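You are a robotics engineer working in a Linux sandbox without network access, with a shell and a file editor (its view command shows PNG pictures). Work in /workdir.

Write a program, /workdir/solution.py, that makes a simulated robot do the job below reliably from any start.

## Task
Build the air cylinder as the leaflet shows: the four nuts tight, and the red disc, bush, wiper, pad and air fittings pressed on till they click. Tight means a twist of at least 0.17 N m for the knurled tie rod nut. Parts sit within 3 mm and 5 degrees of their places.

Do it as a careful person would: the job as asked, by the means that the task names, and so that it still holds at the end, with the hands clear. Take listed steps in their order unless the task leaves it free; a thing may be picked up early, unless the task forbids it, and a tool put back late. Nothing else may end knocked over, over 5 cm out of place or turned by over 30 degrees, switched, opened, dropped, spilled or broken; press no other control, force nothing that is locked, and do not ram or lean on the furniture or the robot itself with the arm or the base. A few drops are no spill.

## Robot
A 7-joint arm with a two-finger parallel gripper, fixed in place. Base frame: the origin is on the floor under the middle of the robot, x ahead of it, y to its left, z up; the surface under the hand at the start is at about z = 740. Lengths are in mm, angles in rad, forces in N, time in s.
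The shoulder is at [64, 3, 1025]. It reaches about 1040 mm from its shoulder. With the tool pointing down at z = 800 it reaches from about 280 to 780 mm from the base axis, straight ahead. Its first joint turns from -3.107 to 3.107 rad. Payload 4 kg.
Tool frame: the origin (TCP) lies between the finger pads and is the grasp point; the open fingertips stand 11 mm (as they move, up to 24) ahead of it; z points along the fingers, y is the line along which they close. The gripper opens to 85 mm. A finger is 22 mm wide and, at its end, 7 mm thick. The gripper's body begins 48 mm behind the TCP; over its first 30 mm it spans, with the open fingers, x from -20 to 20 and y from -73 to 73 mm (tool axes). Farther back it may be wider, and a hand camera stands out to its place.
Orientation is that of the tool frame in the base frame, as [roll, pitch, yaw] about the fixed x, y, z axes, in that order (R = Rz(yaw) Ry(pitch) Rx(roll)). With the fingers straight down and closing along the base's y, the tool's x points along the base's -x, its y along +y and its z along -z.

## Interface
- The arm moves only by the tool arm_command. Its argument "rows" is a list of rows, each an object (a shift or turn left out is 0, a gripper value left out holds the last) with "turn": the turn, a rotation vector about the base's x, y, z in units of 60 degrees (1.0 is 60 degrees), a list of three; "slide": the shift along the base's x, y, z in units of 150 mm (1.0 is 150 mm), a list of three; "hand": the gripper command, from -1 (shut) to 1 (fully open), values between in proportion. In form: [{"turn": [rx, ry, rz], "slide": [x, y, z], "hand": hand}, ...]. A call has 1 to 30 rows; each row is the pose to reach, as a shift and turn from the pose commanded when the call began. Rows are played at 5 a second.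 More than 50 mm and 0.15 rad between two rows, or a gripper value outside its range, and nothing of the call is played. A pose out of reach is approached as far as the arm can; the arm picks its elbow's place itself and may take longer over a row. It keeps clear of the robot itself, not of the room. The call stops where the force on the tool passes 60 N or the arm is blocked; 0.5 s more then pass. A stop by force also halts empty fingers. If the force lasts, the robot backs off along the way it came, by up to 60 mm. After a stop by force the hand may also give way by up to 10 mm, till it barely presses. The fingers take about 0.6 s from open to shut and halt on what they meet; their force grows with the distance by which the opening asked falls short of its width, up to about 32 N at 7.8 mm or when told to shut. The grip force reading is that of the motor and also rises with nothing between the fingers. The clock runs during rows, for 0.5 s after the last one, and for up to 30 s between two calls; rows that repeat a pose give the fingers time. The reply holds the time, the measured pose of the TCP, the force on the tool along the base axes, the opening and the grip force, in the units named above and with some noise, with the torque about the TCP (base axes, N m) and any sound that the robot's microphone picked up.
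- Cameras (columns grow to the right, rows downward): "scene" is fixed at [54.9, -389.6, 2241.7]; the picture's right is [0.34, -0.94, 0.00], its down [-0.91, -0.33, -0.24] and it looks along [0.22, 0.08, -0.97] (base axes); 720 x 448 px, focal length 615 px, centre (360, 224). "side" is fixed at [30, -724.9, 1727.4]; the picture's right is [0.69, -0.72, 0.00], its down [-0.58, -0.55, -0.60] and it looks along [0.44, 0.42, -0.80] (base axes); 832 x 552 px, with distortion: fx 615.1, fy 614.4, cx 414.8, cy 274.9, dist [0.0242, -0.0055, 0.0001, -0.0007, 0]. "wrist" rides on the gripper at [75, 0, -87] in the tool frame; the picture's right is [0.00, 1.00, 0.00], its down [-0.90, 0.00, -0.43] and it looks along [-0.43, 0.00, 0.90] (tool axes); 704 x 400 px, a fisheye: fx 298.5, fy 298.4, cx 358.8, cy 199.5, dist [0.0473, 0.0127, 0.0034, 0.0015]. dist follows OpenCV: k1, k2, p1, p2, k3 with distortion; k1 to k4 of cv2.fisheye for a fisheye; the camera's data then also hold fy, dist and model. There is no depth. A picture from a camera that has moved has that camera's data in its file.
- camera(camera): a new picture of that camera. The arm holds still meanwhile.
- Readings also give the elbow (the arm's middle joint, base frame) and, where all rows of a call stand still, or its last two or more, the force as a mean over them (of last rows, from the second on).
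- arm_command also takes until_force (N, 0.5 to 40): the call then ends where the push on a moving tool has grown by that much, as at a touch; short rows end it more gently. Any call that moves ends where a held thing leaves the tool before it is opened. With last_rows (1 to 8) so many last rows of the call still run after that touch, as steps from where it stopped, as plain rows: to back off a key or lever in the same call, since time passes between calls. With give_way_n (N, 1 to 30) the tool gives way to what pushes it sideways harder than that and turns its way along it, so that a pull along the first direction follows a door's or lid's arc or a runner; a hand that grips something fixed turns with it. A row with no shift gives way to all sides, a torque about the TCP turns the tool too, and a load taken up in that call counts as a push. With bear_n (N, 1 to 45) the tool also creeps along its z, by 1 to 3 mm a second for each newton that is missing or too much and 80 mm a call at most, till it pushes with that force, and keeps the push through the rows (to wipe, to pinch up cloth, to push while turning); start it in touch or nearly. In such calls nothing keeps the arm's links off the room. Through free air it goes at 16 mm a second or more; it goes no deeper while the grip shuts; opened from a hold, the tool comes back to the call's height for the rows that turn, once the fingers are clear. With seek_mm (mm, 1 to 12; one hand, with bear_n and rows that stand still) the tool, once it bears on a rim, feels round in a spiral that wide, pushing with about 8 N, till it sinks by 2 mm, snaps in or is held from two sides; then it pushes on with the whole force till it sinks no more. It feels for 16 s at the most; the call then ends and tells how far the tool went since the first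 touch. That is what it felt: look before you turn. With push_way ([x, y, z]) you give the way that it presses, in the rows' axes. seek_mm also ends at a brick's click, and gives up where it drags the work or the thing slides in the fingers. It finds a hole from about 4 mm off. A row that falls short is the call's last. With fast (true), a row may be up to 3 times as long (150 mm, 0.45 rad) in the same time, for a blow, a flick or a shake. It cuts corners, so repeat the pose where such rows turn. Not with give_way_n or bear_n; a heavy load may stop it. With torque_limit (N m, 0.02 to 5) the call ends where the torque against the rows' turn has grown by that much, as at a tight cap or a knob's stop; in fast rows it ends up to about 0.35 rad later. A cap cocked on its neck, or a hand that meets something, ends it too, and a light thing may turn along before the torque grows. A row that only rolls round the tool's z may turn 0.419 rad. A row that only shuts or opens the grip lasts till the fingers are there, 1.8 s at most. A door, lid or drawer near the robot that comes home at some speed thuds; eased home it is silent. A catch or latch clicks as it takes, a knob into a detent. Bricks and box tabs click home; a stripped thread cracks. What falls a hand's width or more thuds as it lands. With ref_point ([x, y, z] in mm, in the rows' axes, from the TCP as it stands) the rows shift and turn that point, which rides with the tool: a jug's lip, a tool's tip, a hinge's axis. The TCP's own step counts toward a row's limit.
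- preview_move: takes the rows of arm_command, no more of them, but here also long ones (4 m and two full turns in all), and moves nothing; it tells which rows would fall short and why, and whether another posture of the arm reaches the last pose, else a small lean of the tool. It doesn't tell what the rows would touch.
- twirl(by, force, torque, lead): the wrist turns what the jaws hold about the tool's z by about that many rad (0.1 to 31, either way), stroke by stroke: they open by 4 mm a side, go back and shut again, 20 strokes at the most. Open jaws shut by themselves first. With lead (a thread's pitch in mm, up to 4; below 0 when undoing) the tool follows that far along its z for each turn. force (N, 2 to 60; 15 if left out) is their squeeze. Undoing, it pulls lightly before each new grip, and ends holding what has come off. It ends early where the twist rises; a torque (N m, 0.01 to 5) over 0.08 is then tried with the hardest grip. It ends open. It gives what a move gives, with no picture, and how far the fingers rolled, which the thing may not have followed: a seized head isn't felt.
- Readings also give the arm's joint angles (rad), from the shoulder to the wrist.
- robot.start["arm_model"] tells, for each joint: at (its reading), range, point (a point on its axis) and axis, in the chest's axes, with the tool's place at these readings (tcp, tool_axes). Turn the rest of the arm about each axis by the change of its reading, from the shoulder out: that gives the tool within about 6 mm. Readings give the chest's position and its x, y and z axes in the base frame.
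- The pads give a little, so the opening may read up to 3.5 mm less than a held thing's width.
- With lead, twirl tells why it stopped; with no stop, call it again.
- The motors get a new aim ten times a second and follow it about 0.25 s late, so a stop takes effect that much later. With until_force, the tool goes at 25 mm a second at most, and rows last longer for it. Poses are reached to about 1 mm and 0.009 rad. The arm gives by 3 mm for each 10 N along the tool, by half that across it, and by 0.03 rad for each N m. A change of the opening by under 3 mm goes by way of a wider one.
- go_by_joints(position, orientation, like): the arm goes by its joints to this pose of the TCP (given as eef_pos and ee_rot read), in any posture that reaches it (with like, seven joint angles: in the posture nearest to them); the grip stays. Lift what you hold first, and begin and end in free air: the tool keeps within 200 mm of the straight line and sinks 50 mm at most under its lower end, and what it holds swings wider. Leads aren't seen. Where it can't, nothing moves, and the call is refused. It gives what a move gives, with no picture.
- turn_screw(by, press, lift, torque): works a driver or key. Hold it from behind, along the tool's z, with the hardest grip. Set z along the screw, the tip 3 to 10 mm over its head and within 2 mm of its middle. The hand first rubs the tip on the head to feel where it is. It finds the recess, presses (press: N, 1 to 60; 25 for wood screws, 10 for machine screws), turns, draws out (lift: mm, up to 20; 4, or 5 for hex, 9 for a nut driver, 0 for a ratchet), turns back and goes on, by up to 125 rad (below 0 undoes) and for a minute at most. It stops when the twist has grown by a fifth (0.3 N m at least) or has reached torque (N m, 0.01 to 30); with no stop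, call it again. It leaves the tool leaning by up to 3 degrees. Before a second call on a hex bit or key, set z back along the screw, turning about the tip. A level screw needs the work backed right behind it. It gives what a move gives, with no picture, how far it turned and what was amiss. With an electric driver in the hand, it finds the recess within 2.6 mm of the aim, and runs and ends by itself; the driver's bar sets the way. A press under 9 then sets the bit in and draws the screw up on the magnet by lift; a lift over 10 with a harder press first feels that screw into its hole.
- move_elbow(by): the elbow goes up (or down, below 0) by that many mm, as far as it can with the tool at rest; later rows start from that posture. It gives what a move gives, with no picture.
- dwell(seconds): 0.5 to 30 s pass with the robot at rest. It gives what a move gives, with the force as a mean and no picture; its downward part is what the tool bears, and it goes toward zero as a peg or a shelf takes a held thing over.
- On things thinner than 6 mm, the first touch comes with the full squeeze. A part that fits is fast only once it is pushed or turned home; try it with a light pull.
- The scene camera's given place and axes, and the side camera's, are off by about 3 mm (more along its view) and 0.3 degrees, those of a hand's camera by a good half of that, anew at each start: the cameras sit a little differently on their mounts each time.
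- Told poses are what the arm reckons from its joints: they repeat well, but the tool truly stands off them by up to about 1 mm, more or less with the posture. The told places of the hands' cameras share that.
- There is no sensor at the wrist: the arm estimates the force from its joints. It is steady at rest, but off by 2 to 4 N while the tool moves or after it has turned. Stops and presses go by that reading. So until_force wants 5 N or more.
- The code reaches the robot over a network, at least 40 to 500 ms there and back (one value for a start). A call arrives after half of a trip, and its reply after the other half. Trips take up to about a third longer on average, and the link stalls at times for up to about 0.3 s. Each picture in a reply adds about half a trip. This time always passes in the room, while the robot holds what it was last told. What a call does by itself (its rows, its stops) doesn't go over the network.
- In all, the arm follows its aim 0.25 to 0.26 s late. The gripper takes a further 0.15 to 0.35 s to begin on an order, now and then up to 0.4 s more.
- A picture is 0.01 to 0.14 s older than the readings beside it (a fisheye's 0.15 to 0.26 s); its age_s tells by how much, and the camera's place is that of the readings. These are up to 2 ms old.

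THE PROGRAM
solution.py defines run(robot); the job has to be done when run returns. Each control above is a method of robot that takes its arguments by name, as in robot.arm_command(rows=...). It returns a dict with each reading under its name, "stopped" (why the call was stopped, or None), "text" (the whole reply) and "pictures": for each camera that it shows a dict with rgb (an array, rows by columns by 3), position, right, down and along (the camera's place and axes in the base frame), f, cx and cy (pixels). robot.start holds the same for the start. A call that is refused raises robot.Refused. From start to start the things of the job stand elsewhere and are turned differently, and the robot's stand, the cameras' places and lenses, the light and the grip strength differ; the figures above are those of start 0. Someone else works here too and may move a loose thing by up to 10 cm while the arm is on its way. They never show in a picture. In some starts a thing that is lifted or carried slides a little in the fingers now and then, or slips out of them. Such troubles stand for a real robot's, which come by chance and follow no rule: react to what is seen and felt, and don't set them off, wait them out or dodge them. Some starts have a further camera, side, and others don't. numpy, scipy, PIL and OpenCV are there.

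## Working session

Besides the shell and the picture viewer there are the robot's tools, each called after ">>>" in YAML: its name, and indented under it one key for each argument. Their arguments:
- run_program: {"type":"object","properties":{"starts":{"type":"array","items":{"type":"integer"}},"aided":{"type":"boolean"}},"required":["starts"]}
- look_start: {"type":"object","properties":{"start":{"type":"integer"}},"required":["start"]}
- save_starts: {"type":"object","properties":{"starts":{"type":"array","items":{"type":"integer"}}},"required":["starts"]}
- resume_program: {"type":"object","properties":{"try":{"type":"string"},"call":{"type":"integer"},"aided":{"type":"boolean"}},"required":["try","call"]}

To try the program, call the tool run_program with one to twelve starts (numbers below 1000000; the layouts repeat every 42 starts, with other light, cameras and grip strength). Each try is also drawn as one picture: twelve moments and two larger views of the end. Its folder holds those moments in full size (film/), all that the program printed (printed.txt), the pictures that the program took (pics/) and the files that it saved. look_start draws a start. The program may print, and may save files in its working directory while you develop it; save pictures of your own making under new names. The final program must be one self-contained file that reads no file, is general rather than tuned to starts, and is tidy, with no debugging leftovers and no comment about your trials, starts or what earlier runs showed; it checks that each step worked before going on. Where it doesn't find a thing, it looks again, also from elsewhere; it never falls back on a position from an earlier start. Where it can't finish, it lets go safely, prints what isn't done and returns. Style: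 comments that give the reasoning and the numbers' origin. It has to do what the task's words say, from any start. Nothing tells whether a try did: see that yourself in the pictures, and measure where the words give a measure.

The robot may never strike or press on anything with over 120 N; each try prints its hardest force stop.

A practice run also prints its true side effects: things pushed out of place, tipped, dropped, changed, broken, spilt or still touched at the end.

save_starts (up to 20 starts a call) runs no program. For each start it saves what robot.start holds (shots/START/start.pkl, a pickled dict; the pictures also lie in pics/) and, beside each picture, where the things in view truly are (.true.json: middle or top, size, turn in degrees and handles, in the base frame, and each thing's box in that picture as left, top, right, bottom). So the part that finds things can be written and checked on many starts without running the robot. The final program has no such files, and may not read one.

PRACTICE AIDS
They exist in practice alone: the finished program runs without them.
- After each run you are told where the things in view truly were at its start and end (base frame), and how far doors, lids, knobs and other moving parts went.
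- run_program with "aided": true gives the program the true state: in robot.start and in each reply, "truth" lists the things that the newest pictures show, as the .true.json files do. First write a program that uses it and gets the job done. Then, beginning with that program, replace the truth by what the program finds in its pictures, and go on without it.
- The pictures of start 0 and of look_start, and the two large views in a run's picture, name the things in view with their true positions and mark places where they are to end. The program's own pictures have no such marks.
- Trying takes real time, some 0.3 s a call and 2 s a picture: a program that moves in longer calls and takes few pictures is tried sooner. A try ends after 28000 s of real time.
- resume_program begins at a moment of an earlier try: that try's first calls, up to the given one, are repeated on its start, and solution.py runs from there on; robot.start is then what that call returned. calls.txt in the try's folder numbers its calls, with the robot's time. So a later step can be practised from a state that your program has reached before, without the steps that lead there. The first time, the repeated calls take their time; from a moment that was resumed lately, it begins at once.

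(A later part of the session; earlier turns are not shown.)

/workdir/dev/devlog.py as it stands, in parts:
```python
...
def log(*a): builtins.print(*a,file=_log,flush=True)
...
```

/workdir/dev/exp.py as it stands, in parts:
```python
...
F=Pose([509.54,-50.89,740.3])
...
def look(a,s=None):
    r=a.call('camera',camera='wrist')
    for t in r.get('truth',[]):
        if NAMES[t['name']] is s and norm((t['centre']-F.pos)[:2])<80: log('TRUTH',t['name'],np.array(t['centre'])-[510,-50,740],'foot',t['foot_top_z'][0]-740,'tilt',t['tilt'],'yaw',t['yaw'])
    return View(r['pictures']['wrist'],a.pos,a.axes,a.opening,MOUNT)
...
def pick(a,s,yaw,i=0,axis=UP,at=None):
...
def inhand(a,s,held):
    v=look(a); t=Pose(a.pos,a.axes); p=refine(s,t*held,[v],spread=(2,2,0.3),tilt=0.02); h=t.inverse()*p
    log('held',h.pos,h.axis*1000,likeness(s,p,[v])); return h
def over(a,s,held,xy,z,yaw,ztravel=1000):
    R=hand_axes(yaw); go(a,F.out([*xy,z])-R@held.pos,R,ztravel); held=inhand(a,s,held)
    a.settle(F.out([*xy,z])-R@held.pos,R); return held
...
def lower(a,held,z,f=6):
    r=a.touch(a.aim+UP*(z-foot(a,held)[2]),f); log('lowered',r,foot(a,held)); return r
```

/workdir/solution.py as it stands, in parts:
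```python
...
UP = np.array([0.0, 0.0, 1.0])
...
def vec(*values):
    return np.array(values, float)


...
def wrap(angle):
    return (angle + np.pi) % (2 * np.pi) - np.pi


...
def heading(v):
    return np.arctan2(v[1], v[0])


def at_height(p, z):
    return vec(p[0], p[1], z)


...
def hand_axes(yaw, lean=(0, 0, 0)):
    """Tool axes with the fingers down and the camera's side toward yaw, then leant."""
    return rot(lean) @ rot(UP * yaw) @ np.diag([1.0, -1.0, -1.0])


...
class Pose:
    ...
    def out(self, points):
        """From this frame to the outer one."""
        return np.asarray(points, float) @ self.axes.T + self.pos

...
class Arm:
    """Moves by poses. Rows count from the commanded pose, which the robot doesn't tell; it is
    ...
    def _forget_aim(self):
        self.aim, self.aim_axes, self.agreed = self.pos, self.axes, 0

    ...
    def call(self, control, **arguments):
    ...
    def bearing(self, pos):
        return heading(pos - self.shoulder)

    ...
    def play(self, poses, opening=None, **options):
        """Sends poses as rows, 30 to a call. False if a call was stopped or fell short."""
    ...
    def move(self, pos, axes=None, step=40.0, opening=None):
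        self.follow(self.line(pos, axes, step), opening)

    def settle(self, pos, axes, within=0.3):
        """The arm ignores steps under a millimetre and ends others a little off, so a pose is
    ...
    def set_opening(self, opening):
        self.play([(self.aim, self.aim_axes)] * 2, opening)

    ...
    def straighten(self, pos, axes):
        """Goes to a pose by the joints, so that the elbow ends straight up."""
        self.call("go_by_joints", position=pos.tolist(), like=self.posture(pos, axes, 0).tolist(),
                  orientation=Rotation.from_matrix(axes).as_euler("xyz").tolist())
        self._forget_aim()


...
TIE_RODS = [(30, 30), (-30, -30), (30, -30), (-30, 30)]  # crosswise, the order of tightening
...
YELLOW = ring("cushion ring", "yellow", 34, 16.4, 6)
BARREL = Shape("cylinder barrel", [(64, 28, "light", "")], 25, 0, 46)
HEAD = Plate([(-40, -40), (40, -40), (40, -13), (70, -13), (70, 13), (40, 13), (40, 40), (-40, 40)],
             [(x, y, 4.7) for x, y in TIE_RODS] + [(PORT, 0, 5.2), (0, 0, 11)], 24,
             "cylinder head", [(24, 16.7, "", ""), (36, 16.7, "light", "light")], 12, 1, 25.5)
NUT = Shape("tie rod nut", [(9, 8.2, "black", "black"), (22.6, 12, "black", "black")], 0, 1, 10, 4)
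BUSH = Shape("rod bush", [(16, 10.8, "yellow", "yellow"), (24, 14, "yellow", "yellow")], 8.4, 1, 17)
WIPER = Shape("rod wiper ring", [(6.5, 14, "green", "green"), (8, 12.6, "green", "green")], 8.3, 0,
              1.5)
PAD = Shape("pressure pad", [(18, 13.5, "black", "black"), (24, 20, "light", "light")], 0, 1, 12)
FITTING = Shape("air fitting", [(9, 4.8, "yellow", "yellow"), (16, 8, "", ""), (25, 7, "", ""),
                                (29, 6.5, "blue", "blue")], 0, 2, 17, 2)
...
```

```bash
cd /workdir/dev
cat > e9.py <<'E'
def run(robot):
    a=Arm(robot); BARREL.tips=54
    for s,y in ((YELLOW,1.57),(BARREL,0)):
        h=pick(a,s,y); h=over(a,s,h,(0,0),172,1.57,1020); lower(a,h,30); look(a,s); a.settle(a.aim+UP*2,a.aim_axes); a.set_opening(s.width+8); look(a,s); a.move(F.out([0,0,200])); look(a,s)
    s=HEAD; h=pick(a,s,np.radians(171-180)); log(h.axes)
    h=over(a,s,h,(0,0),172,-1.57,1020); log(h.axes)
    for z in (140,128):
        lower(a,h,z); h=inhand(a,s,h); y=-np.pi/2+heading(h.axes[:,0]); R=hand_axes(y); a.settle(F.out([0,0,z])-R@h.pos,R); look(a,s)
    lower(a,h,85); look(a,s); a.set_opening(s.width+8); look(a,s); a.move(F.out([0,0,200])); look(a,s)
E
cat src/*.py devlog.py exp.py e9.py > ../solution.py
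```

```text
(no output)
```

>>> resume_program:
  try: "runs/013_start22"
  call: 170
  aided: true

```text
start 22: the program crashed; ended at 420 s after 57 calls; force stops 0; side effects: cy head is still touched; picture: runs/014_start22/film.png
truly, at the start (base frame, mm): barrel seal middle [594.0, 104.0, 746.0], turned -91.0 degrees; piston rod middle [371.0, -54.0, 808.0], turned 90.0 degrees; piston seal middle [665.0, 145.0, 744.0], turned -87.0 degrees; sensor ring middle [570.0, 305.0, 751.0], turned -90.0 degrees; cushion ring middle [397.0, 163.0, 743.0], turned -103.0 degrees; cylinder barrel middle [552.0, -211.0, 772.0], turned -19.0 degrees; cylinder head middle [622.0, -397.0, 758.0], turned 171.0 degrees; retaining disc middle [470.0, 130.0, 752.0], turned -93.0 degrees; knurled tie rod nut middle [675.0, -3.0, 751.0], turned 165.0 degrees; knurled tie rod nut middle [315.0, -329.0, 751.0], turned -80.0 degrees; knurled tie rod nut middle [347.0, 122.0, 751.0], turned 80.0 degrees; knurled tie rod nut middle [415.0, -150.0, 751.0], turned 90.0 degrees; rod bush middle [667.0, -104.0, 752.0], turned 139.0 degrees; rod wiper ring middle [403.0, 281.0, 744.0], turned -113.0 degrees; pressure pad middle [335.0, 190.0, 752.0], turned 178.0 degrees; air fitting middle [317.0, -239.0, 755.0], turned -15.0 degrees
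truly, at the end (base frame, mm): barrel seal middle [510.0, -50.0, 774.0], turned 57.0 degrees; piston rod middle [510.0, -50.0, 835.0], turned 90.0 degrees; piston seal middle [510.0, -50.0, 792.0], turned -93.0 degrees; sensor ring middle [510.0, -50.0, 799.0], turned -90.0 degrees; cushion ring middle [510.0, -50.0, 813.0], turned -109.0 degrees; cylinder barrel middle [510.0, -50.0, 808.0], turned 71.0 degrees; cylinder head middle [621.0, -398.0, 910.0], turned 171.0 degrees; retaining disc middle [510.0, -50.0, 806.0], turned -94.0 degrees; knurled tie rod nut middle [675.0, -3.0, 751.0], turned 165.0 degrees; knurled tie rod nut middle [315.0, -329.0, 751.0], turned -80.0 degrees; knurled tie rod nut middle [347.0, 122.0, 751.0], turned 80.0 degrees; knurled tie rod nut middle [415.0, -150.0, 751.0], turned 90.0 degrees; rod bush middle [667.0, -104.0, 752.0], turned 139.0 degrees; rod wiper ring middle [403.0, 281.0, 744.0], turned -113.0 degrees; pressure pad middle [335.0, 190.0, 752.0], turned 178.0 degrees; air fitting middle [317.0, -239.0, 755.0], turned -15.0 degrees
Traceback (most recent call last):
  File "solution.py", line 689, in run
    h=over(a,s,h,(0,0),172,-1.57,1020); log(h.axes)
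  File "solution.py", line 679, in over
    R=hand_axes(yaw); go(a,F.out([*xy,z])-R@held.pos,R,ztravel); held=inhand(a,s,held)
                      ~~^^^^^^^^^^^^^^^^^^^^^^^^^^^^^^^^^^^^^^^
  File "solution.py", line 660, in go
    w=a.line(at_height(a.aim,max(z,a.aim[2]))); w+=a.arc(at_height(p,z),R,w[-1]); w+=a.line(p,start=w[-1]); a.follow(w,opening)
                                                                                                            ~~~~~~~~^^^^^^^^^^^
  File "solution.py", line 327, in follow
    raise Setback(f"the arm did not get through ({self.stopped or 'out of reach'})")
<run_path>.Setback: the arm did not get through (out of reach)
```

```bash
cd /workdir/dev; ./lg | grep -v "^  #[0-9]* 2  " 
```

```text
PICK cushion ring
  #1 11  [396.2, 161.9, 899.6] yaw 1.571 lean -0.002 -0.002 F [2.0, 1.6, -2.3] o 45.6 0.0 t 320.9  
  #3 5  [396.7, 162.0, 779.9] yaw 1.571 lean -0.002 -0.000 F [1.8, -0.6, -0.8] o 45.6 0.0 t 323.8  
  #5 3  [396.7, 162.3, 764.6] yaw 1.571 lean -0.002 -0.002 F [2.8, 0.5, -0.9] o 45.6 0.1 t 326.4  
held prior [-0.16  0.   24.6 ] [ 0.   -0.01 -1.  ]
held [-0.04  0.09 24.57] [  12.56   -7.01 -999.9 ] [1.]
  #8 4  [396.8, 162.1, 794.7] yaw 1.569 lean 0.004 0.004 F [2.4, 1.2, -0.4] o 33.3 18.4 t 330.8  
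  #9 17  [509.6, -50.4, 936.3] yaw 1.569 lean -0.000 -0.001 F [4.4, -0.1, -2.0] o 33.3 18.7 t 335.4  
held [-0.87  0.16 24.49] [  20.24  -16.82 -999.65] [0.98]
  #16 29 {'until_force': 6} [510.0, -50.0, 855.8] yaw 1.569 lean 0.000 0.002 F [0.8, -0.5, 1.5] o 33.3 19.1 t 348.2 stopped in row 19: FORCE 
lowered True [ 0.58  0.02 91.01]
TRUTH cushion ring [ 0.  1. 94.] foot 91.0 tilt 1 yaw -103.0
TRUTH cushion ring [ 0.  0. 73.] foot 70.0 tilt 0 yaw -108.0
  #21 4  [509.4, -51.0, 939.6] yaw 1.569 lean -0.000 -0.001 F [-0.2, 0.2, 1.0] o 42.4 0.0 t 354.9  
TRUTH cushion ring [ 0.  0. 73.] foot 70.0 tilt 0 yaw -108.0
PICK cylinder barrel
  #23 17  [551.1, -211.0, 899.6] yaw -0.004 lean 0.004 -0.003 F [-0.4, -0.1, 1.1] o 68.5 0.1 t 360.1  
  #25 3  [552.0, -212.0, 834.8] yaw -0.002 lean 0.004 -0.003 F [-0.7, 0.8, 0.6] o 68.5 0.1 t 362.7  
  #27 3  [551.8, -211.8, 815.4] yaw 0.007 lean 0.004 -0.002 F [-0.7, 0.5, 0.3] o 68.5 0.0 t 365.2  
held prior [-0.18  0.   73.91] [ 0.01 -0.   -1.  ]
held [ 2.72 -0.78 74.04] [ -25.04   27.61 -999.31] [0.53]
  #30 4  [551.7, -212.3, 845.4] yaw 0.007 lean 0.004 -0.002 F [0.4, 0.4, 0.4] o 56.0 19.9 t 369.7  
  #31 20  [509.4, -50.5, 986.1] yaw 1.567 lean -0.001 0.002 F [1.0, -1.2, -0.3] o 56.0 19.7 t 374.7  
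held [-0.99  0.28 73.69] [  17.62   -0.39 -999.84] [0.74]
  #38 29 {'until_force': 6} [509.8, -50.3, 855.9] yaw 1.576 lean -0.002 -0.001 F [-1.2, -1.0, 2.7] o 56.0 19.7 t 389.3 stopped in row 29: FORCE 
lowered True [ 0.59 -0.54 41.92]
TRUTH cylinder barrel [ 0.  0. 72.] foot 40.0 tilt 0 yaw 71.0
TRUTH cylinder barrel [ 0.  0. 68.] foot 36.0 tilt 0 yaw 71.0
  #47 4  [509.9, -50.4, 940.3] yaw 1.576 lean 0.002 -0.011 F [0.8, -0.3, 1.5] o 64.3 0.0 t 401.3  
TRUTH cylinder barrel [ 0.  0. 68.] foot 36.0 tilt 0 yaw 71.0
PICK cylinder head
  #49 18  [635.4, -400.4, 900.2] yaw -0.162 lean -0.006 -0.001 F [-0.2, 0.7, 2.6] o 45.1 0.0 t 408.4  
  #51 4  [636.0, -399.6, 808.9] yaw -0.161 lean -0.006 -0.001 F [-1.0, -1.6, 2.1] o 45.1 0.1 t 411.1  
  #53 4  [636.7, -400.4, 789.0] yaw -0.161 lean -0.006 -0.001 F [-0.1, 0.1, 2.3] o 45.1 0.1 t 413.7  
held prior [ 0.05  0.   48.83] [-0. -0. -1.]
held [-0.11  1.55 48.79] [  -3.42   -1.73 -999.99] [0.96]
  #56 4  [636.9, -400.5, 818.8] yaw -0.161 lean -0.001 0.005 F [-0.9, -0.1, -2.1] o 33.9 22.0 t 418.1  
[[-1.    0.01 -0.  ]
 [ 0.01  1.   -0.  ]
 [ 0.   -0.   -1.  ]]
  #57 20  [635.8, -399.4, 940.9] yaw -0.161 lean -0.002 -0.004 F [-0.6, 0.3, -2.4] o 33.9 21.7 t 420.1  ['out of reach, approached as far as the arm can: row 4 (row 4: joint 4 at its end (1 is at the shoulder); short by 12.0 mm and 0.0 rad)']
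```

```bash
cd /workdir/dev
cat > e9.py <<'E'
def run(robot):
    a=Arm(robot); a.opening_asked=0
    s=HEAD; h=Pose([0,0,48.8],np.diag([-1.,1,-1])); a.move(vec(560,-330,940))
    h=over(a,s,h,(0,0),172,1.57,1000); log(h.axes)
    for z in (140,128):
        lower(a,h,z); h=inhand(a,s,h); y=wrap(-np.pi/2+heading(h.axes[:,0])); R=hand_axes(y); a.settle(F.out([0,0,z])-R@h.pos,R); look(a,s)
    lower(a,h,85); look(a,s); a.set_opening(s.width+8); look(a,s); a.move(F.out([0,0,200])); look(a,s)
    s=NUT; h=pick(a,s,0,3); h=over(a,s,h,(-30,-30),138,np.radians(-135),1000); lower(a,h,110); look(a,s)
    r=a.call('twirl',by=6.28,force=15,lead=1.25); log(r['text'][-400:]); a._forget_aim(); look(a,s)
    r=a.call('twirl',by=31,force=15,lead=1.25,torque=0.25); log(r['text'][-400:]); a._forget_aim(); look(a,s)
E
cat src/*.py devlog.py exp.py e9.py > ../solution.py
```

```text
(no output)
```

>>> resume_program:
  try: "runs/014_start22"
  call: 227
  aided: true

```text
start 22: the program ran to its end; ended at 592 s after 50 calls; force stops 0; side effects: none; picture: runs/015_start22/film.png
truly, at the start (base frame, mm): barrel seal middle [594.0, 104.0, 746.0], turned -91.0 degrees; piston rod middle [371.0, -54.0, 808.0], turned 90.0 degrees; piston seal middle [665.0, 145.0, 744.0], turned -87.0 degrees; sensor ring middle [570.0, 305.0, 751.0], turned -90.0 degrees; cushion ring middle [397.0, 163.0, 743.0], turned -103.0 degrees; cylinder barrel middle [552.0, -211.0, 772.0], turned -19.0 degrees; cylinder head middle [622.0, -397.0, 758.0], turned 171.0 degrees; retaining disc middle [470.0, 130.0, 752.0], turned -93.0 degrees; knurled tie rod nut middle [675.0, -3.0, 751.0], turned 165.0 degrees; knurled tie rod nut middle [315.0, -329.0, 751.0], turned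 -80.0 degrees; knurled tie rod nut middle [347.0, 122.0, 751.0], turned 80.0 degrees; knurled tie rod nut middle [415.0, -150.0, 751.0], turned 90.0 degrees; rod bush middle [667.0, -104.0, 752.0], turned 139.0 degrees; rod wiper ring middle [403.0, 281.0, 744.0], turned -113.0 degrees; pressure pad middle [335.0, 190.0, 752.0], turned 178.0 degrees; air fitting middle [317.0, -239.0, 755.0], turned -15.0 degrees
truly, at the end (base frame, mm): barrel seal middle [510.0, -50.0, 774.0], turned 57.0 degrees; piston rod middle [510.0, -50.0, 835.0], turned 90.0 degrees; piston seal middle [510.0, -50.0, 792.0], turned -93.0 degrees; sensor ring middle [510.0, -50.0, 799.0], turned -90.0 degrees; cushion ring middle [510.0, -50.0, 813.0], turned -109.0 degrees; cylinder barrel middle [510.0, -50.0, 808.0], turned 71.0 degrees; cylinder head middle [510.0, -65.0, 852.0], turned -90.0 degrees; retaining disc middle [510.0, -50.0, 806.0], turned -94.0 degrees; knurled tie rod nut middle [675.0, -3.0, 751.0], turned 165.0 degrees; knurled tie rod nut middle [315.0, -329.0, 751.0], turned -80.0 degrees; knurled tie rod nut middle [347.0, 122.0, 751.0], turned 80.0 degrees; knurled tie rod nut middle [480.0, -80.0, 873.0], turned -129.0 degrees; rod bush middle [667.0, -104.0, 752.0], turned 139.0 degrees; rod wiper ring middle [403.0, 281.0, 744.0], turned -113.0 degrees; pressure pad middle [335.0, 190.0, 752.0], turned 178.0 degrees; air fitting middle [317.0, -239.0, 755.0], turned -15.0 degrees
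```

```bash
cd /workdir/dev; W=600 ./lg | grep -v "^  #[0-9]* 2  " 
```

```text
  #1 4  [558.9, -329.8, 940.4] yaw -0.160 lean -0.002 -0.005 F [-0.3, -0.8, -0.8] o 33.9 21.9 t 422.6  
  #2 18  [510.4, -50.8, 961.1] yaw 1.567 lean -0.002 0.005 F [-0.7, -1.0, -2.2] o 33.9 22.0 t 427.2  
held [-0.19  0.16 48.74] [   4.43  -13.19 -999.9 ] [0.71]
[[-1.    0.    0.  ]
 [ 0.    1.   -0.01]
 [-0.   -0.01 -1.  ]]
  #7 7 {'until_force': 6} [508.8, -50.8, 929.1] yaw 1.569 lean 0.002 -0.004 F [-0.2, 0.3, -2.7] o 33.9 21.7 t 434.7  
lowered False [ -0.41   0.   140.06]
held [-1.23  0.86 49.  ] [ -15.61    2.17 -999.88] [0.87]
TRUTH cylinder head [ -1. -15. 157.] foot 138.0 tilt 1 yaw -90.0
  #15 3 {'until_force': 6} [508.3, -49.7, 917.4] yaw 1.563 lean -0.002 -0.000 F [0.3, -0.1, -5.6] o 33.9 22.1 t 445.4  
lowered False [ -0.37  -0.15 128.1 ]
held [-1.01 -0.2  48.84] [ -17.09    2.34 -999.85] [0.91]
TRUTH cylinder head [  0. -15. 148.] foot 129.0 tilt 1 yaw -90.0
  #26 9 {'until_force': 6} [509.6, -49.6, 883.0] yaw 1.571 lean -0.000 0.002 F [1.1, 0.7, -2.6] o 33.9 21.8 t 461.2 stopped in row 9: FORCE 
lowered True [-0.21  0.28 93.86]
TRUTH cylinder head [  0. -15. 112.] foot 94.0 tilt 0 yaw -90.0
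TRUTH cylinder head [  0. -15. 112.] foot 94.0 tilt 0 yaw -90.0
  #30 3  [509.7, -51.6, 940.7] yaw 1.571 lean -0.000 0.002 F [2.4, 1.9, 0.4] o 41.6 0.1 t 466.3  
TRUTH cylinder head [  0. -15. 112.] foot 94.0 tilt 0 yaw -90.0
PICK tie rod nut
  #32 17  [413.9, -150.7, 900.1] yaw -0.004 lean 0.004 -0.004 F [2.3, 1.2, 0.2] o 36.8 0.0 t 471.6  
  #34 4  [413.9, -150.4, 796.6] yaw -0.003 lean -0.000 0.002 F [-1.1, 0.6, 1.2] o 36.8 0.1 t 474.1  
  #36 4  [415.3, -150.4, 772.8] yaw -0.003 lean -0.000 0.002 F [0.6, 1.9, 0.9] o 36.8 0.1 t 476.8  
held prior [-0.46  0.   33.53] [ 0.  0. -1.]
held [-1.03  1.55 33.53] [    1.28     0.49 -1000.  ] [0.34]
  #39 4  [415.6, -150.6, 803.6] yaw -0.003 lean -0.000 0.000 F [0.3, 1.0, -0.2] o 24.0 20.3 t 481.2  
  #40 28  [479.0, -80.8, 911.2] yaw -2.356 lean -0.003 -0.003 F [-0.4, -0.3, 0.5] o 24.0 20.7 t 487.8  
held [ 0.36 -0.6  33.56] [ -12.45   -1.8  -999.92] [0.75]
  #45 6 {'until_force': 6} [480.1, -79.7, 898.6] yaw -2.356 lean 0.000 -0.003 F [-0.5, -1.6, 1.3] o 24.0 20.5 t 494.8 stopped in row 5: FORCE 
lowered True [-29.18 -29.48 124.74]
TRUTH knurled tie rod nut [-30. -30. 137.] foot 125.0 tilt 0 yaw -44.0
  #47 twirl {'by': 6.28, 'force': 15, 'lead': 1.25} [480.3, -79.9, 897.1] yaw -2.360 lean 0.009 0.002 F [-0.1, -0.6, -1.6] o 37.1 0.0 t 528.9  ['fingers rolled: 6.283', 'strokes: 4']
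3, -79.9, 897.1]
ee_rot: [3.134, 0.005, -2.36]
contact_force: [-0.1, -0.6, -1.6]
mean force: [-0.28, -0.78, -1.53]
torque: [0.07, 0.04, -0.07]
opening: 37.1
grip_force: 0.0
joint angles: [0.286, 0.513, 0.698, 1.815, -0.403, 0.963, -1.775]
elbow: [262.9, 53.0, 1390.1]
chest position: [-0.0, 0.0, 1024.9]
chest axes: [[1.0, 0.0, 0.0], [0.0, 1.0, 0.0], [0.0, 0.0, 1.0]]
fingers rolled: 6.283
strokes: 4
TRUTH knurled tie rod nut [-30. -30. 136.] foot 124.0 tilt 0 yaw -44.0
  #49 twirl {'by': 31, 'force': 15, 'lead': 1.25, 'torque': 0.25} [480.0, -79.8, 895.5] yaw 2.351 lean 0.012 -0.005 F [2.0, -2.3, 0.0] o 37.1 0.1 t 590.9  ['fingers rolled: 14.137', 'strokes: 6']
480.0, -79.8, 895.5]
ee_rot: [3.129, -0.005, 2.351]
contact_force: [2.0, -2.3, 0.0]
mean force: [2.5, -2.31, -0.07]
torque: [0.43, 0.57, 0.46]
opening: 37.1
grip_force: 0.1
joint angles: [0.527, 0.67, 1.14, 1.831, -0.698, 1.107, -3.058]
elbow: [293.9, 126.0, 1351.0]
chest position: [-0.0, 0.0, 1024.9]
chest axes: [[1.0, 0.0, 0.0], [0.0, 1.0, 0.0], [0.0, 0.0, 1.0]]
fingers rolled: 14.137
strokes: 6
TRUTH knurled tie rod nut [-30. -30. 133.] foot 121.0 tilt 0 yaw -129.0
```

```bash
cd /workdir/dev
cat > e9.py <<'E'
def run(robot):
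    a=Arm(robot); a.opening_asked=34; s=NUT
    a.move(a.aim+UP*3)
    for i in range(4):
        r=a.call('twirl',by=31,force=15,lead=1.25,torque=0.25); log(r['text'][-250:],r['torque']); a._forget_aim(); look(a,s)
    a.move(a.aim+UP*50); look(a,s)
E
cat src/*.py devlog.py exp.py e9.py > ../solution.py
```

```text
(no output)
```

>>> resume_program:
  try: "runs/015_start22"
  call: 277
  aided: true

```text
start 22: the program crashed; ended at 668 s after 3 calls; force stops 0; side effects: none; picture: runs/016_start22/film.png
truly, at the start (base frame, mm): barrel seal middle [594.0, 104.0, 746.0], turned -91.0 degrees; piston rod middle [371.0, -54.0, 808.0], turned 90.0 degrees; piston seal middle [665.0, 145.0, 744.0], turned -87.0 degrees; sensor ring middle [570.0, 305.0, 751.0], turned -90.0 degrees; cushion ring middle [397.0, 163.0, 743.0], turned -103.0 degrees; cylinder barrel middle [552.0, -211.0, 772.0], turned -19.0 degrees; cylinder head middle [622.0, -397.0, 758.0], turned 171.0 degrees; retaining disc middle [470.0, 130.0, 752.0], turned -93.0 degrees; knurled tie rod nut middle [675.0, -3.0, 751.0], turned 165.0 degrees; knurled tie rod nut middle [315.0, -329.0, 751.0], turned -80.0 degrees; knurled tie rod nut middle [347.0, 122.0, 751.0], turned 80.0 degrees; knurled tie rod nut middle [415.0, -150.0, 751.0], turned 90.0 degrees; rod bush middle [667.0, -104.0, 752.0], turned 139.0 degrees; rod wiper ring middle [403.0, 281.0, 744.0], turned -113.0 degrees; pressure pad middle [335.0, 190.0, 752.0], turned 178.0 degrees; air fitting middle [317.0, -239.0, 755.0], turned -15.0 degrees
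truly, at the end (base frame, mm): barrel seal middle [510.0, -50.0, 774.0], turned 57.0 degrees; piston rod middle [510.0, -50.0, 835.0], turned 90.0 degrees; cylinder barrel middle [510.0, -50.0, 808.0], turned 71.0 degrees; cylinder head middle [510.0, -65.0, 852.0], turned -90.0 degrees; knurled tie rod nut middle [675.0, -3.0, 751.0], turned 165.0 degrees; knurled tie rod nut middle [315.0, -329.0, 751.0], turned -80.0 degrees; knurled tie rod nut middle [347.0, 122.0, 751.0], turned 80.0 degrees; knurled tie rod nut middle [480.0, -80.0, 870.0], turned 60.0 degrees; rod bush middle [667.0, -104.0, 752.0], turned 139.0 degrees; rod wiper ring middle [403.0, 281.0, 744.0], turned -113.0 degrees; pressure pad middle [335.0, 190.0, 752.0], turned 178.0 degrees; air fitting middle [317.0, -239.0, 755.0], turned -15.0 degrees; air fitting middle [505.0, -430.0, 755.0], turned 148.0 degrees; air cylinder leaflet middle [824.0, -96.0, 873.0], turned -88.0 degrees
Traceback (most recent call last):
  File "solution.py", line 688, in run
    r=a.call('twirl',by=31,force=15,lead=1.25,torque=0.25); log(r['text'][-250:],r['torque']); a._forget_aim(); look(a,s)
                                                                                                                ~~~~^^^^^
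  File "solution.py", line 657, in look
    if NAMES[t['name']] is s and norm((t['centre']-F.pos)[:2])<80: log('TRUTH',t['name'],np.array(t['centre'])-[510,-50,740],'foot',t['foot_top_z'][0]-740,'tilt',t['tilt'],'yaw',t['yaw'])
       ~~~~~^^^^^^^^^^^
KeyError: 'air cylinder leaflet'
```

```bash
cd /workdir/dev; W=600 ./lg | grep -v "^chest\|^elbow\|^joint" 
```

```text
  #1 2  [479.6, -79.6, 898.0] yaw 2.351 lean 0.012 -0.005 F [1.4, -3.0, 0.0] o 33.9 0.0 t 593.5  
  #2 twirl {'by': 31, 'force': 15, 'lead': 1.25, 'torque': 0.25} [479.8, -79.7, 895.8] yaw 2.351 lean 0.003 -0.007 F [2.9, -2.4, 0.3] o 36.8 0.0 t 666.5  ['fingers rolled: 15.708', 'strokes: 6']
: 36.8
grip_force: 0.0
fingers rolled: 15.708
strokes: 6 [0.58, 0.54, 0.4]
TRUTH knurled tie rod nut [-30. -30. 130.] foot 118.0 tilt 0 yaw 60.0
```

```bash
cd /workdir/dev; sed -i "s/if NAMES\[t\['name'\]\] is s and norm/if NAMES.get(t['name']) is s and norm/" exp.py
cat > e9.py <<'E'
def run(robot):
    a=Arm(robot); a.opening_asked=34; s=NUT
    for i in range(2):
        r=a.call('twirl',by=31,force=15,lead=1.25,torque=0.25); log(r['text'][-250:],r['torque']); a._forget_aim(); look(a,s)
    a.move(a.aim+UP*50); look(a,s)
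    a.straighten(F.out([0,0,240]),hand_axes(0))
    for s,z0,z1,xy in ((BUSH,172,100,(0,0)),(WIPER,172,120,(0,0)),(PAD,172,140,(0,0)),(FITTING,135,100,(0,-58))):
        h=pick(a,s,0); h=over(a,s,h,xy,z0,-1.57,980); lower(a,h,z1); look(a,s)
        for f in (10,15,20,30):
            if 'heard' in a.reply: break
            lower(a,h,z1,f); look(a,s)
        a.set_opening(s.width+8); a.move(at_height(a.aim,980)); look(a,s)
E
cat src/*.py devlog.py exp.py e9.py > ../solution.py
```

```text
(no output)
```

>>> resume_program:
  try: "runs/016_start22"
  call: 280
  aided: true

```text
start 22: the program ran to its end; ended at 930 s after 100 calls; force stops 0; side effects: none; picture: runs/017_start22/film.png
truly, at the start (base frame, mm): barrel seal middle [594.0, 104.0, 746.0], turned -91.0 degrees; piston rod middle [371.0, -54.0, 808.0], turned 90.0 degrees; piston seal middle [665.0, 145.0, 744.0], turned -87.0 degrees; sensor ring middle [570.0, 305.0, 751.0], turned -90.0 degrees; cushion ring middle [397.0, 163.0, 743.0], turned -103.0 degrees; cylinder barrel middle [552.0, -211.0, 772.0], turned -19.0 degrees; cylinder head middle [622.0, -397.0, 758.0], turned 171.0 degrees; retaining disc middle [470.0, 130.0, 752.0], turned -93.0 degrees; knurled tie rod nut middle [675.0, -3.0, 751.0], turned 165.0 degrees; knurled tie rod nut middle [315.0, -329.0, 751.0], turned -80.0 degrees; knurled tie rod nut middle [347.0, 122.0, 751.0], turned 80.0 degrees; knurled tie rod nut middle [415.0, -150.0, 751.0], turned 90.0 degrees; rod bush middle [667.0, -104.0, 752.0], turned 139.0 degrees; rod wiper ring middle [403.0, 281.0, 744.0], turned -113.0 degrees; pressure pad middle [335.0, 190.0, 752.0], turned 178.0 degrees; air fitting middle [317.0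, -239.0, 755.0], turned -15.0 degrees
truly, at the end (base frame, mm): barrel seal middle [510.0, -50.0, 774.0], turned 57.0 degrees; piston rod middle [509.0, -50.0, 836.0], turned 91.0 degrees; cylinder barrel middle [510.0, -50.0, 808.0], turned 71.0 degrees; cylinder head middle [510.0, -65.0, 854.0], turned -90.0 degrees; knurled tie rod nut middle [675.0, -3.0, 751.0], turned 165.0 degrees; knurled tie rod nut middle [315.0, -329.0, 751.0], turned -80.0 degrees; knurled tie rod nut middle [347.0, 122.0, 751.0], turned 80.0 degrees; knurled tie rod nut middle [480.0, -80.0, 869.0], turned 103.0 degrees; rod bush middle [509.0, -51.0, 872.0], turned 46.0 degrees; rod wiper ring middle [508.0, -51.0, 888.0], turned 158.0 degrees; pressure pad middle [509.0, -51.0, 905.0], turned 87.0 degrees; air fitting middle [509.0, -109.0, 863.0], turned -104.0 degrees; air fitting middle [505.0, -430.0, 755.0], turned 148.0 degrees; air cylinder leaflet middle [824.0, -96.0, 873.0], turned -88.0 degrees
```

```bash
cd /workdir/dev; W=600 ./lg | grep -v "^chest\|^elbow\|^joint" | grep -v "^  #[0-9]* [0-9]*  .*[0-9]  $" 
```

```text
  #1 twirl {'by': 31, 'force': 15, 'lead': 1.25, 'torque': 0.25} [480.1, -79.9, 895.7] yaw -1.267 lean 0.003 -0.008 F [-0.1, -0.8, -0.3] o 36.0 0.0 t 713.4 the twist at the wrist rose to the torque asked for ['fingers rolled: 4.259', 'strokes: 5', 'stopped: the twist at the wrist rose to the torque asked for']
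.82, -0.236, 0.899, -0.845]
fingers rolled: 4.259
strokes: 5
stopped: the twist at the wrist rose to the torque asked for [0.01, 0.0, -0.31]
TRUTH knurled tie rod nut [-30. -30. 129.] foot 117.0 tilt 0 yaw 129.0
  #3 twirl {'by': 31, 'force': 15, 'lead': 1.25, 'torque': 0.25} [480.5, -79.8, 896.7] yaw 0.336 lean 0.012 -0.008 F [-0.9, 0.1, -1.1] o 35.5 0.0 t 766.4 the twist at the wrist rose to the torque asked for ['fingers rolled: 4.538', 'strokes: 6', 'stopped: the twist at the wrist rose to the torque asked for']
.812, -0.162, 0.895, 0.688]
fingers rolled: 4.538
strokes: 6
stopped: the twist at the wrist rose to the torque asked for [-0.27, -0.16, -0.3]
TRUTH knurled tie rod nut [-30. -30. 129.] foot 117.0 tilt 0 yaw 98.0
TRUTH knurled tie rod nut [-30. -30. 129.] foot 117.0 tilt 0 yaw 98.0
  #7 go_by_joints  [510.0, -50.9, 980.7] yaw -0.003 lean 0.002 -0.000 F [-1.4, 0.7, 0.0] o 34.4 0.2 t 772.9  
PICK rod bush
held prior [-0.34  0.   40.99] [ 0. -0. -1.]
held [ 0.03  1.61 40.96] [   2.14    4.44 -999.99] [0.49]
held [ 1.28  0.45 41.04] [   8.24   -3.34 -999.96] [0.54]
  #21 15 {'until_force': 6} [509.7, -49.9, 913.5] yaw -1.567 lean -0.003 0.002 F [-0.9, 0.7, -2.5] o 27.2 17.7 t 798.8 stopped in row 11: FORCE 
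lowered True [ -0.35  -0.41 132.16]
TRUTH rod bush [  0.   0. 145.] foot 132.0 tilt 3 yaw 47.0
  #23 7 {'until_force': 10} [510.1, -49.6, 913.4] yaw -1.567 lean -0.002 -0.001 F [-0.3, -1.9, 0.2] o 26.9 18.0 t 801.1 stopped in row 3: FORCE 
lowered True [  0.14  -0.07 132.06]
TRUTH rod bush [  0.   0. 147.] foot 134.0 tilt 2 yaw 45.0
  #25 7 {'until_force': 15} [509.4, -50.2, 896.1] yaw -1.566 lean -0.003 -0.004 F [-1.9, 1.3, 3.3] o 26.9 20.9 t 804.3 stopped in row 7: FORCE 
lowered True [ -0.44  -0.71 114.76]
TRUTH rod bush [ -1.  -1. 142.] foot 129.0 tilt 2 yaw 46.0
  #27 3 {'until_force': 20} [509.6, -50.1, 895.8] yaw -1.576 lean 0.002 -0.006 F [0.0, -1.8, 5.0] o 26.9 20.7 t 806.9 stopped in row 3: FORCE 
lowered True [ -0.17  -0.41 114.45]
TRUTH rod bush [  0.  -1. 142.] foot 129.0 tilt 2 yaw 45.0
  #29 3 {'until_force': 30} [510.0, -50.0, 894.5] yaw -1.573 lean 0.005 -0.018 F [-9.8, -0.5, 27.6] o 26.9 20.7 t 809.3  
lowered False [  0.73  -0.18 113.15]
TRUTH rod bush [  0.  -1. 141.] foot 128.0 tilt 3 yaw 45.0
TRUTH rod bush [ -1.  -1. 144.] foot 132.0 tilt 0 yaw 46.0
PICK rod wiper ring
held prior [ 0.02  0.   25.41] [ 0.  0. -1.]
held [-0.48  1.73 25.44] [  -5.59   -2.39 -999.98] [1.]
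held [ 1.45  0.75 25.42] [   7.34   -0.58 -999.97] [0.91]
  #45 11 {'until_force': 6} [509.5, -49.9, 921.5] yaw -1.567 lean 0.000 -0.001 F [-0.4, 0.8, 1.3] o 27.5 19.0 t 839.7 stopped in row 5: FORCE ['heard: snap']
lowered True [ -0.77  -0.46 155.77]
TRUTH rod wiper ring [ -1.  -1. 160.] foot 156.0 tilt 1 yaw 158.0
TRUTH rod wiper ring [  0.  -1. 160.] foot 156.0 tilt 1 yaw 158.0
PICK pressure pad
held prior [-0.02  0.   34.68] [ 0.  0. -1.]
held [-0.56  1.32 34.81] [   9.9     6.65 -999.93] [0.88]
held [ 0.69  0.15 34.7 ] [   8.81    5.85 -999.94] [0.76]
  #65 7 {'until_force': 6} [509.9, -50.0, 937.7] yaw -1.569 lean 0.002 0.000 F [-1.1, 0.2, 2.7] o 39.7 19.1 t 874.1 stopped in row 4: FORCE 
lowered True [  0.2    0.27 162.7 ]
TRUTH pressure pad [  0.   0. 176.] foot 164.0 tilt 0 yaw 87.0
  #67 5 {'until_force': 10} [510.1, -50.4, 937.2] yaw -1.569 lean 0.002 0.000 F [0.9, -0.1, -1.1] o 39.7 19.3 t 876.5 stopped in row 3: FORCE 
lowered True [  0.4   -0.13 162.2 ]
TRUTH pressure pad [  0.  -1. 176.] foot 163.0 tilt 1 yaw 87.0
  #69 5 {'until_force': 15} [509.9, -50.7, 936.6] yaw -1.569 lean 0.003 -0.006 F [1.3, 0.7, -1.0] o 39.7 18.6 t 879.1 stopped in row 4: FORCE 
lowered True [  0.41  -0.4  161.6 ]
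TRUTH pressure pad [  0.  -1. 175.] foot 163.0 tilt 1 yaw 87.0
  #71 5 {'until_force': 20} [510.1, -50.4, 935.2] yaw -1.569 lean 0.000 -0.002 F [-0.2, -0.4, -0.6] o 39.7 19.3 t 881.9 stopped in row 5: FORCE 
lowered True [  0.47  -0.2  160.2 ]
TRUTH pressure pad [  0.  -1. 177.] foot 165.0 tilt 2 yaw 87.0
  #73 5 {'until_force': 30} [509.4, -50.9, 922.2] yaw -1.571 lean -0.000 -0.007 F [-4.7, -0.2, 14.3] o 39.7 19.0 t 884.7  
lowered False [ -0.06  -0.7  147.2 ]
TRUTH pressure pad [ -1.  -1. 164.] foot 152.0 tilt 1 yaw 87.0
  #75 2  [509.4, -50.9, 921.3] yaw -1.569 lean -0.002 -0.011 F [0.1, -0.3, 1.6] o 48.3 0.1 t 887.7  ['heard: pop']
TRUTH pressure pad [ -1.  -1. 165.] foot 152.0 tilt 1 yaw 87.0
PICK air fitting
held prior [-0.58  0.   41.39] [ 0.  0. -1.]
held [-1.24  0.82 41.38] [  -4.03    8.14 -999.96] [0.79]
held [ 0.55 -0.13 41.43] [   6.1     8.26 -999.95] [0.87]
  #94 8 {'until_force': 6} [509.3, -108.4, 897.5] yaw -1.571 lean -0.002 -0.000 F [0.2, 0.4, -0.7] o 14.1 17.4 t 921.8 stopped in row 7: FORCE 
lowered True [ -0.1  -58.15 115.77]
TRUTH air fitting [ -1. -59. 131.] foot 116.0 tilt 1 yaw -104.0
  #96 4 {'until_force': 10} [508.6, -109.1, 889.0] yaw -1.573 lean -0.000 -0.008 F [-0.1, -1.4, 1.0] o 14.1 18.1 t 924.6 stopped in row 4: FORCE ['heard: snap']
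lowered True [ -0.5  -58.76 107.27]
TRUTH air fitting [ -1. -59. 123.] foot 107.0 tilt 5 yaw -104.0
TRUTH air fitting [ -1. -59. 123.] foot 107.0 tilt 5 yaw -104.0
```

```bash
cd /workdir/dev
cat > e9.py <<'E'
def run(robot):
    a=Arm(robot); a.opening_asked=34; s=NUT; NUT.tips=14.5
    def tw(**k):
        r=a.call('twirl',force=15,lead=1.25,**k); log(r['torque']); a._forget_aim(); a.opening_asked=36; look(a,s); look(a,HEAD); return r
    a.move(a.aim+UP*50); a.straighten(F.out([0,0,240]),hand_axes(0))
    for i,xy in ((0,(30,30)),(1,(30,-30)),(2,(-30,30))):
        y=wrap(2*np.arctan2(xy[1],xy[0]))/2
        h=pick(a,s,0,i); h=over(a,s,h,xy,138,y,980); lower(a,h,110); look(a,s)
        if i==0:
            left=33
            while left>0.5:
                r=tw(by=min(left,31)); left-=r['fingers rolled']
                if r['stopped']: break
        else:
            p=a.aim.copy(); b=a.bearing(p); y0=y; left=33
            while left>0.3:
                d=min(left,y0-(b-2.8)); n=int(d/0.4)+1
                ok=a.play([(p-UP*0.2*d*k/n,hand_axes(y0-d*k/n)) for k in list(range(1,n+1))+[n]],fast=True,torque_limit=0.3); left-=d; p=p-UP*0.2*d; y0-=d
                log(a.reply['torque']); a.set_opening(32)
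                if not ok or left<=0.3: break
                n=int((b+2.8-y0)/0.4)+1
                a.play([(p,hand_axes(y0+(b+2.8-y0)*k/n)) for k in list(range(1,n+1))+[n]],fast=True); y0=b+2.8; a.set_opening(14)
            look(a,s)
        a.move(a.aim+UP*50); a.straighten(F.out([0,0,240]),hand_axes(0))
    for xy in TIE_RODS:
        y=wrap(2*np.arctan2(xy[1],xy[0]))/2; R=hand_axes(y)
        a.move(F.out([*xy,200]),R,opening=32); a.settle(F.out([*xy,156]),R)
        tw(by=12,torque=0.25)
        a.move(a.aim+UP*50); a.straighten(F.out([0,0,240]),hand_axes(0))
E
cat src/*.py devlog.py exp.py e9.py > ../solution.py
```

```text
(no output)
```

>>> resume_program:
  try: "runs/016_start22"
  call: 280
  aided: true

```text
start 22: the program ran to its end; ended at 1241 s after 95 calls; force stops 0; side effects: none; picture: runs/018_start22/film.png
truly, at the start (base frame, mm): barrel seal middle [594.0, 104.0, 746.0], turned -91.0 degrees; piston rod middle [371.0, -54.0, 808.0], turned 90.0 degrees; piston seal middle [665.0, 145.0, 744.0], turned -87.0 degrees; sensor ring middle [570.0, 305.0, 751.0], turned -90.0 degrees; cushion ring middle [397.0, 163.0, 743.0], turned -103.0 degrees; cylinder barrel middle [552.0, -211.0, 772.0], turned -19.0 degrees; cylinder head middle [622.0, -397.0, 758.0], turned 171.0 degrees; retaining disc middle [470.0, 130.0, 752.0], turned -93.0 degrees; knurled tie rod nut middle [675.0, -3.0, 751.0], turned 165.0 degrees; knurled tie rod nut middle [315.0, -329.0, 751.0], turned -80.0 degrees; knurled tie rod nut middle [347.0, 122.0, 751.0], turned 80.0 degrees; knurled tie rod nut middle [415.0, -150.0, 751.0], turned 90.0 degrees; rod bush middle [667.0, -104.0, 752.0], turned 139.0 degrees; rod wiper ring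 middle [403.0, 281.0, 744.0], turned -113.0 degrees; pressure pad middle [335.0, 190.0, 752.0], turned 178.0 degrees; air fitting middle [317.0, -239.0, 755.0], turned -15.0 degrees
truly, at the end (base frame, mm): barrel seal middle [510.0, -50.0, 774.0], turned 57.0 degrees; piston rod middle [510.0, -50.0, 835.0], turned 91.0 degrees; cylinder barrel middle [510.0, -50.0, 808.0], turned 71.0 degrees; cylinder head middle [509.0, -64.0, 852.0], turned -90.0 degrees; knurled tie rod nut middle [540.0, -20.0, 869.0], turned 168.0 degrees; knurled tie rod nut middle [540.0, -80.0, 874.0], turned 151.0 degrees; knurled tie rod nut middle [480.0, -20.0, 874.0], turned -4.0 degrees; knurled tie rod nut middle [480.0, -80.0, 869.0], turned -43.0 degrees; rod bush middle [667.0, -104.0, 752.0], turned 139.0 degrees; rod wiper ring middle [403.0, 281.0, 744.0], turned -113.0 degrees; pressure pad middle [335.0, 190.0, 752.0], turned 178.0 degrees; air fitting middle [317.0, -239.0, 755.0], turned -15.0 degrees; air fitting middle [505.0, -430.0, 755.0], turned 148.0 degrees; air cylinder leaflet middle [824.0, -96.0, 873.0], turned -88.0 degrees
```

```bash
cd /workdir/dev; W=300 ./lg | grep -v "^chest\|^elbow\|^joint\|go_by\|^held" | grep -v "^  #[0-9]* [0-9]*  .*[0-9]  $" | grep -v "{'fast': True} " 
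```

```text
PICK tie rod nut
  #17 6 {'until_force': 6} [539.7, -20.2, 903.9] yaw 0.789 lean 0.003 -0.000 F [0.4, -0.9, -0.8] o 23.2 19.1 t 704.6 stopped in row 5: FORCE 
lowered True [ 30.05  29.75 124.59]
TRUTH knurled tie rod nut [ 30.  30. 137.] foot 125.0 tilt 0 yaw -150.0
TRUTH knurled tie rod nut [-30. -30. 130.] foot 118.0 tilt 0 yaw 60.0
  #19 twirl {'force': 15, 'lead': 1.25, 'by': 31} [539.8, -19.7, 901.6] yaw 2.529 lean 0.009 0.003 F [1.6, -1.3, -1.9] o 35.5 0.1 t 768.6  ['fingers rolled: 17.104', 'strokes: 6']
[0.37, 0.47, 0.65]
TRUTH knurled tie rod nut [ 30.  30. 133.] foot 122.0 tilt 0 yaw -50.0
TRUTH knurled tie rod nut [-30. -30. 130.] foot 118.0 tilt 0 yaw 60.0
TRUTH cylinder head [  0. -15. 112.] foot 94.0 tilt 0 yaw -90.0
  #22 twirl {'force': 15, 'lead': 1.25, 'by': 15.896} [540.0, -20.1, 899.2] yaw 2.526 lean 0.024 -0.002 F [1.2, -2.0, -1.2] o 35.5 0.0 t 840.6  ['fingers rolled: 15.708', 'strokes: 6']
[0.61, 0.44, 0.56]
TRUTH knurled tie rod nut [ 30.  30. 130.] foot 119.0 tilt 0 yaw 130.0
TRUTH knurled tie rod nut [-30. -30. 130.] foot 118.0 tilt 0 yaw 60.0
TRUTH cylinder head [  0. -15. 112.] foot 94.0 tilt 0 yaw -90.0
PICK tie rod nut
  #41 6 {'until_force': 6} [539.8, -79.2, 903.5] yaw -0.782 lean -0.003 0.004 F [1.7, -0.3, 0.1] o 23.2 19.8 t 880.3 stopped in row 5: FORCE 
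lowered True [ 29.91 -30.07 124.26]
TRUTH knurled tie rod nut [ 30.  30. 130.] foot 119.0 tilt 0 yaw 130.0
TRUTH knurled tie rod nut [ 30. -30. 137.] foot 125.0 tilt 0 yaw -121.0
TRUTH knurled tie rod nut [-30. -30. 130.] foot 118.0 tilt 0 yaw 60.0
  #43 7 {'fast': True, 'torque_limit': 0.3} [540.7, -79.6, 903.4] yaw -2.972 lean -0.004 0.001 F [0.3, 0.1, 0.0] o 23.2 20.2 t 884.4 stopped in row 7: the torque grew by the amount asked; the commanded pose is now the measured one 
[0.19, 0.34, 0.26]
TRUTH knurled tie rod nut [ 30.  30. 130.] foot 119.0 tilt 0 yaw 130.0
TRUTH knurled tie rod nut [ 30. -30. 136.] foot 125.0 tilt 0 yaw 115.0
TRUTH knurled tie rod nut [-30. -30. 130.] foot 118.0 tilt 0 yaw 60.0
PICK tie rod nut
  #59 6 {'until_force': 6} [479.8, -19.4, 903.6] yaw -0.785 lean -0.005 -0.002 F [0.1, 0.2, 1.6] o 23.2 19.9 t 917.7 stopped in row 5: FORCE 
lowered True [-30.3   29.68 124.52]
TRUTH knurled tie rod nut [ 30.  30. 130.] foot 119.0 tilt 0 yaw 130.0
TRUTH knurled tie rod nut [ 30. -30. 136.] foot 125.0 tilt 0 yaw 115.0
TRUTH knurled tie rod nut [-30.  30. 137.] foot 125.0 tilt 0 yaw 32.0
TRUTH knurled tie rod nut [-30. -30. 130.] foot 118.0 tilt 0 yaw 60.0
  #61 7 {'fast': True, 'torque_limit': 0.3} [480.1, -19.5, 903.4] yaw -2.008 lean 0.002 -0.007 F [-0.2, -1.5, 0.3] o 23.2 19.4 t 921.0 stopped in row 4: the torque grew by the amount asked; the commanded pose is now the measured one 
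[0.17, -0.04, 0.27]
TRUTH knurled tie rod nut [ 30.  30. 130.] foot 119.0 tilt 0 yaw 130.0
TRUTH knurled tie rod nut [ 30. -30. 136.] foot 125.0 tilt 0 yaw 115.0
TRUTH knurled tie rod nut [-30.  30. 137.] foot 125.0 tilt 0 yaw -39.0
TRUTH knurled tie rod nut [-30. -30. 130.] foot 118.0 tilt 0 yaw 60.0
  #68 twirl {'force': 15, 'lead': 1.25, 'by': 12, 'torque': 0.25} [540.5, -20.6, 896.1] yaw -2.152 lean -0.004 -0.002 F [-1.6, 0.2, -0.1] o 36.8 0.0 t 1007.4  ['fingers rolled: 12.008', 'strokes: 8']
[0.05, -0.22, 0.21]
TRUTH knurled tie rod nut [ 30.  30. 129.] foot 118.0 tilt 0 yaw 167.0
TRUTH knurled tie rod nut [ 30. -30. 136.] foot 125.0 tilt 0 yaw 115.0
TRUTH knurled tie rod nut [-30.  30. 137.] foot 125.0 tilt 0 yaw -39.0
TRUTH knurled tie rod nut [-30. -30. 130.] foot 118.0 tilt 0 yaw 60.0
TRUTH cylinder head [  0. -14. 112.] foot 94.0 tilt 0 yaw -90.0
  #77 twirl {'force': 15, 'lead': 1.25, 'by': 12, 'torque': 0.25} [481.3, -79.1, 896.5] yaw -2.763 lean 0.002 -0.014 F [0.9, -1.4, -1.7] o 36.0 0.0 t 1098.8 the twist at the wrist rose to the torque asked for ['fingers rolled: 8.098', 'strokes: 10', 'stopped: the twist at the wrist rose to the torqu
[0.4, 0.23, 0.4]
TRUTH knurled tie rod nut [ 30.  30. 129.] foot 118.0 tilt 0 yaw 168.0
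TRUTH knurled tie rod nut [ 30. -30. 136.] foot 125.0 tilt 0 yaw 115.0
TRUTH knurled tie rod nut [-30.  30. 137.] foot 125.0 tilt 0 yaw -39.0
TRUTH knurled tie rod nut [-30. -30. 129.] foot 118.0 tilt 0 yaw -43.0
TRUTH cylinder head [ -1. -14. 112.] foot 94.0 tilt 0 yaw -90.0
  #84 twirl {'force': 15, 'lead': 1.25, 'by': 12, 'torque': 0.25} [540.8, -80.1, 894.6] yaw 2.923 lean 0.003 -0.004 F [-0.8, -1.0, -0.3] o 35.5 0.1 t 1161.1  ['fingers rolled: 12.008', 'strokes: 5']
[0.5, 0.02, 0.67]
TRUTH knurled tie rod nut [ 30.  30. 129.] foot 118.0 tilt 0 yaw 168.0
TRUTH knurled tie rod nut [ 30. -30. 134.] foot 123.0 tilt 0 yaw 151.0
TRUTH knurled tie rod nut [-30.  30. 137.] foot 125.0 tilt 0 yaw -39.0
TRUTH knurled tie rod nut [-30. -30. 129.] foot 118.0 tilt 0 yaw -43.0
TRUTH cylinder head [ -1. -14. 112.] foot 94.0 tilt 0 yaw -90.0
  #91 twirl {'force': 15, 'lead': 1.25, 'by': 12, 'torque': 0.25} [480.4, -19.7, 895.0] yaw 2.924 lean 0.003 0.006 F [0.7, -0.9, -1.8] o 36.0 0.0 t 1228.4  ['fingers rolled: 12.008', 'strokes: 5']
[0.44, 0.21, 0.63]
TRUTH knurled tie rod nut [ 30.  30. 129.] foot 118.0 tilt 0 yaw 168.0
TRUTH knurled tie rod nut [ 30. -30. 134.] foot 123.0 tilt 0 yaw 151.0
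TRUTH knurled tie rod nut [-30.  30. 134.] foot 123.0 tilt 0 yaw -4.0
TRUTH knurled tie rod nut [-30. -30. 129.] foot 118.0 tilt 0 yaw -43.0
TRUTH cylinder head [ -1. -14. 112.] foot 94.0 tilt 0 yaw -90.0
```

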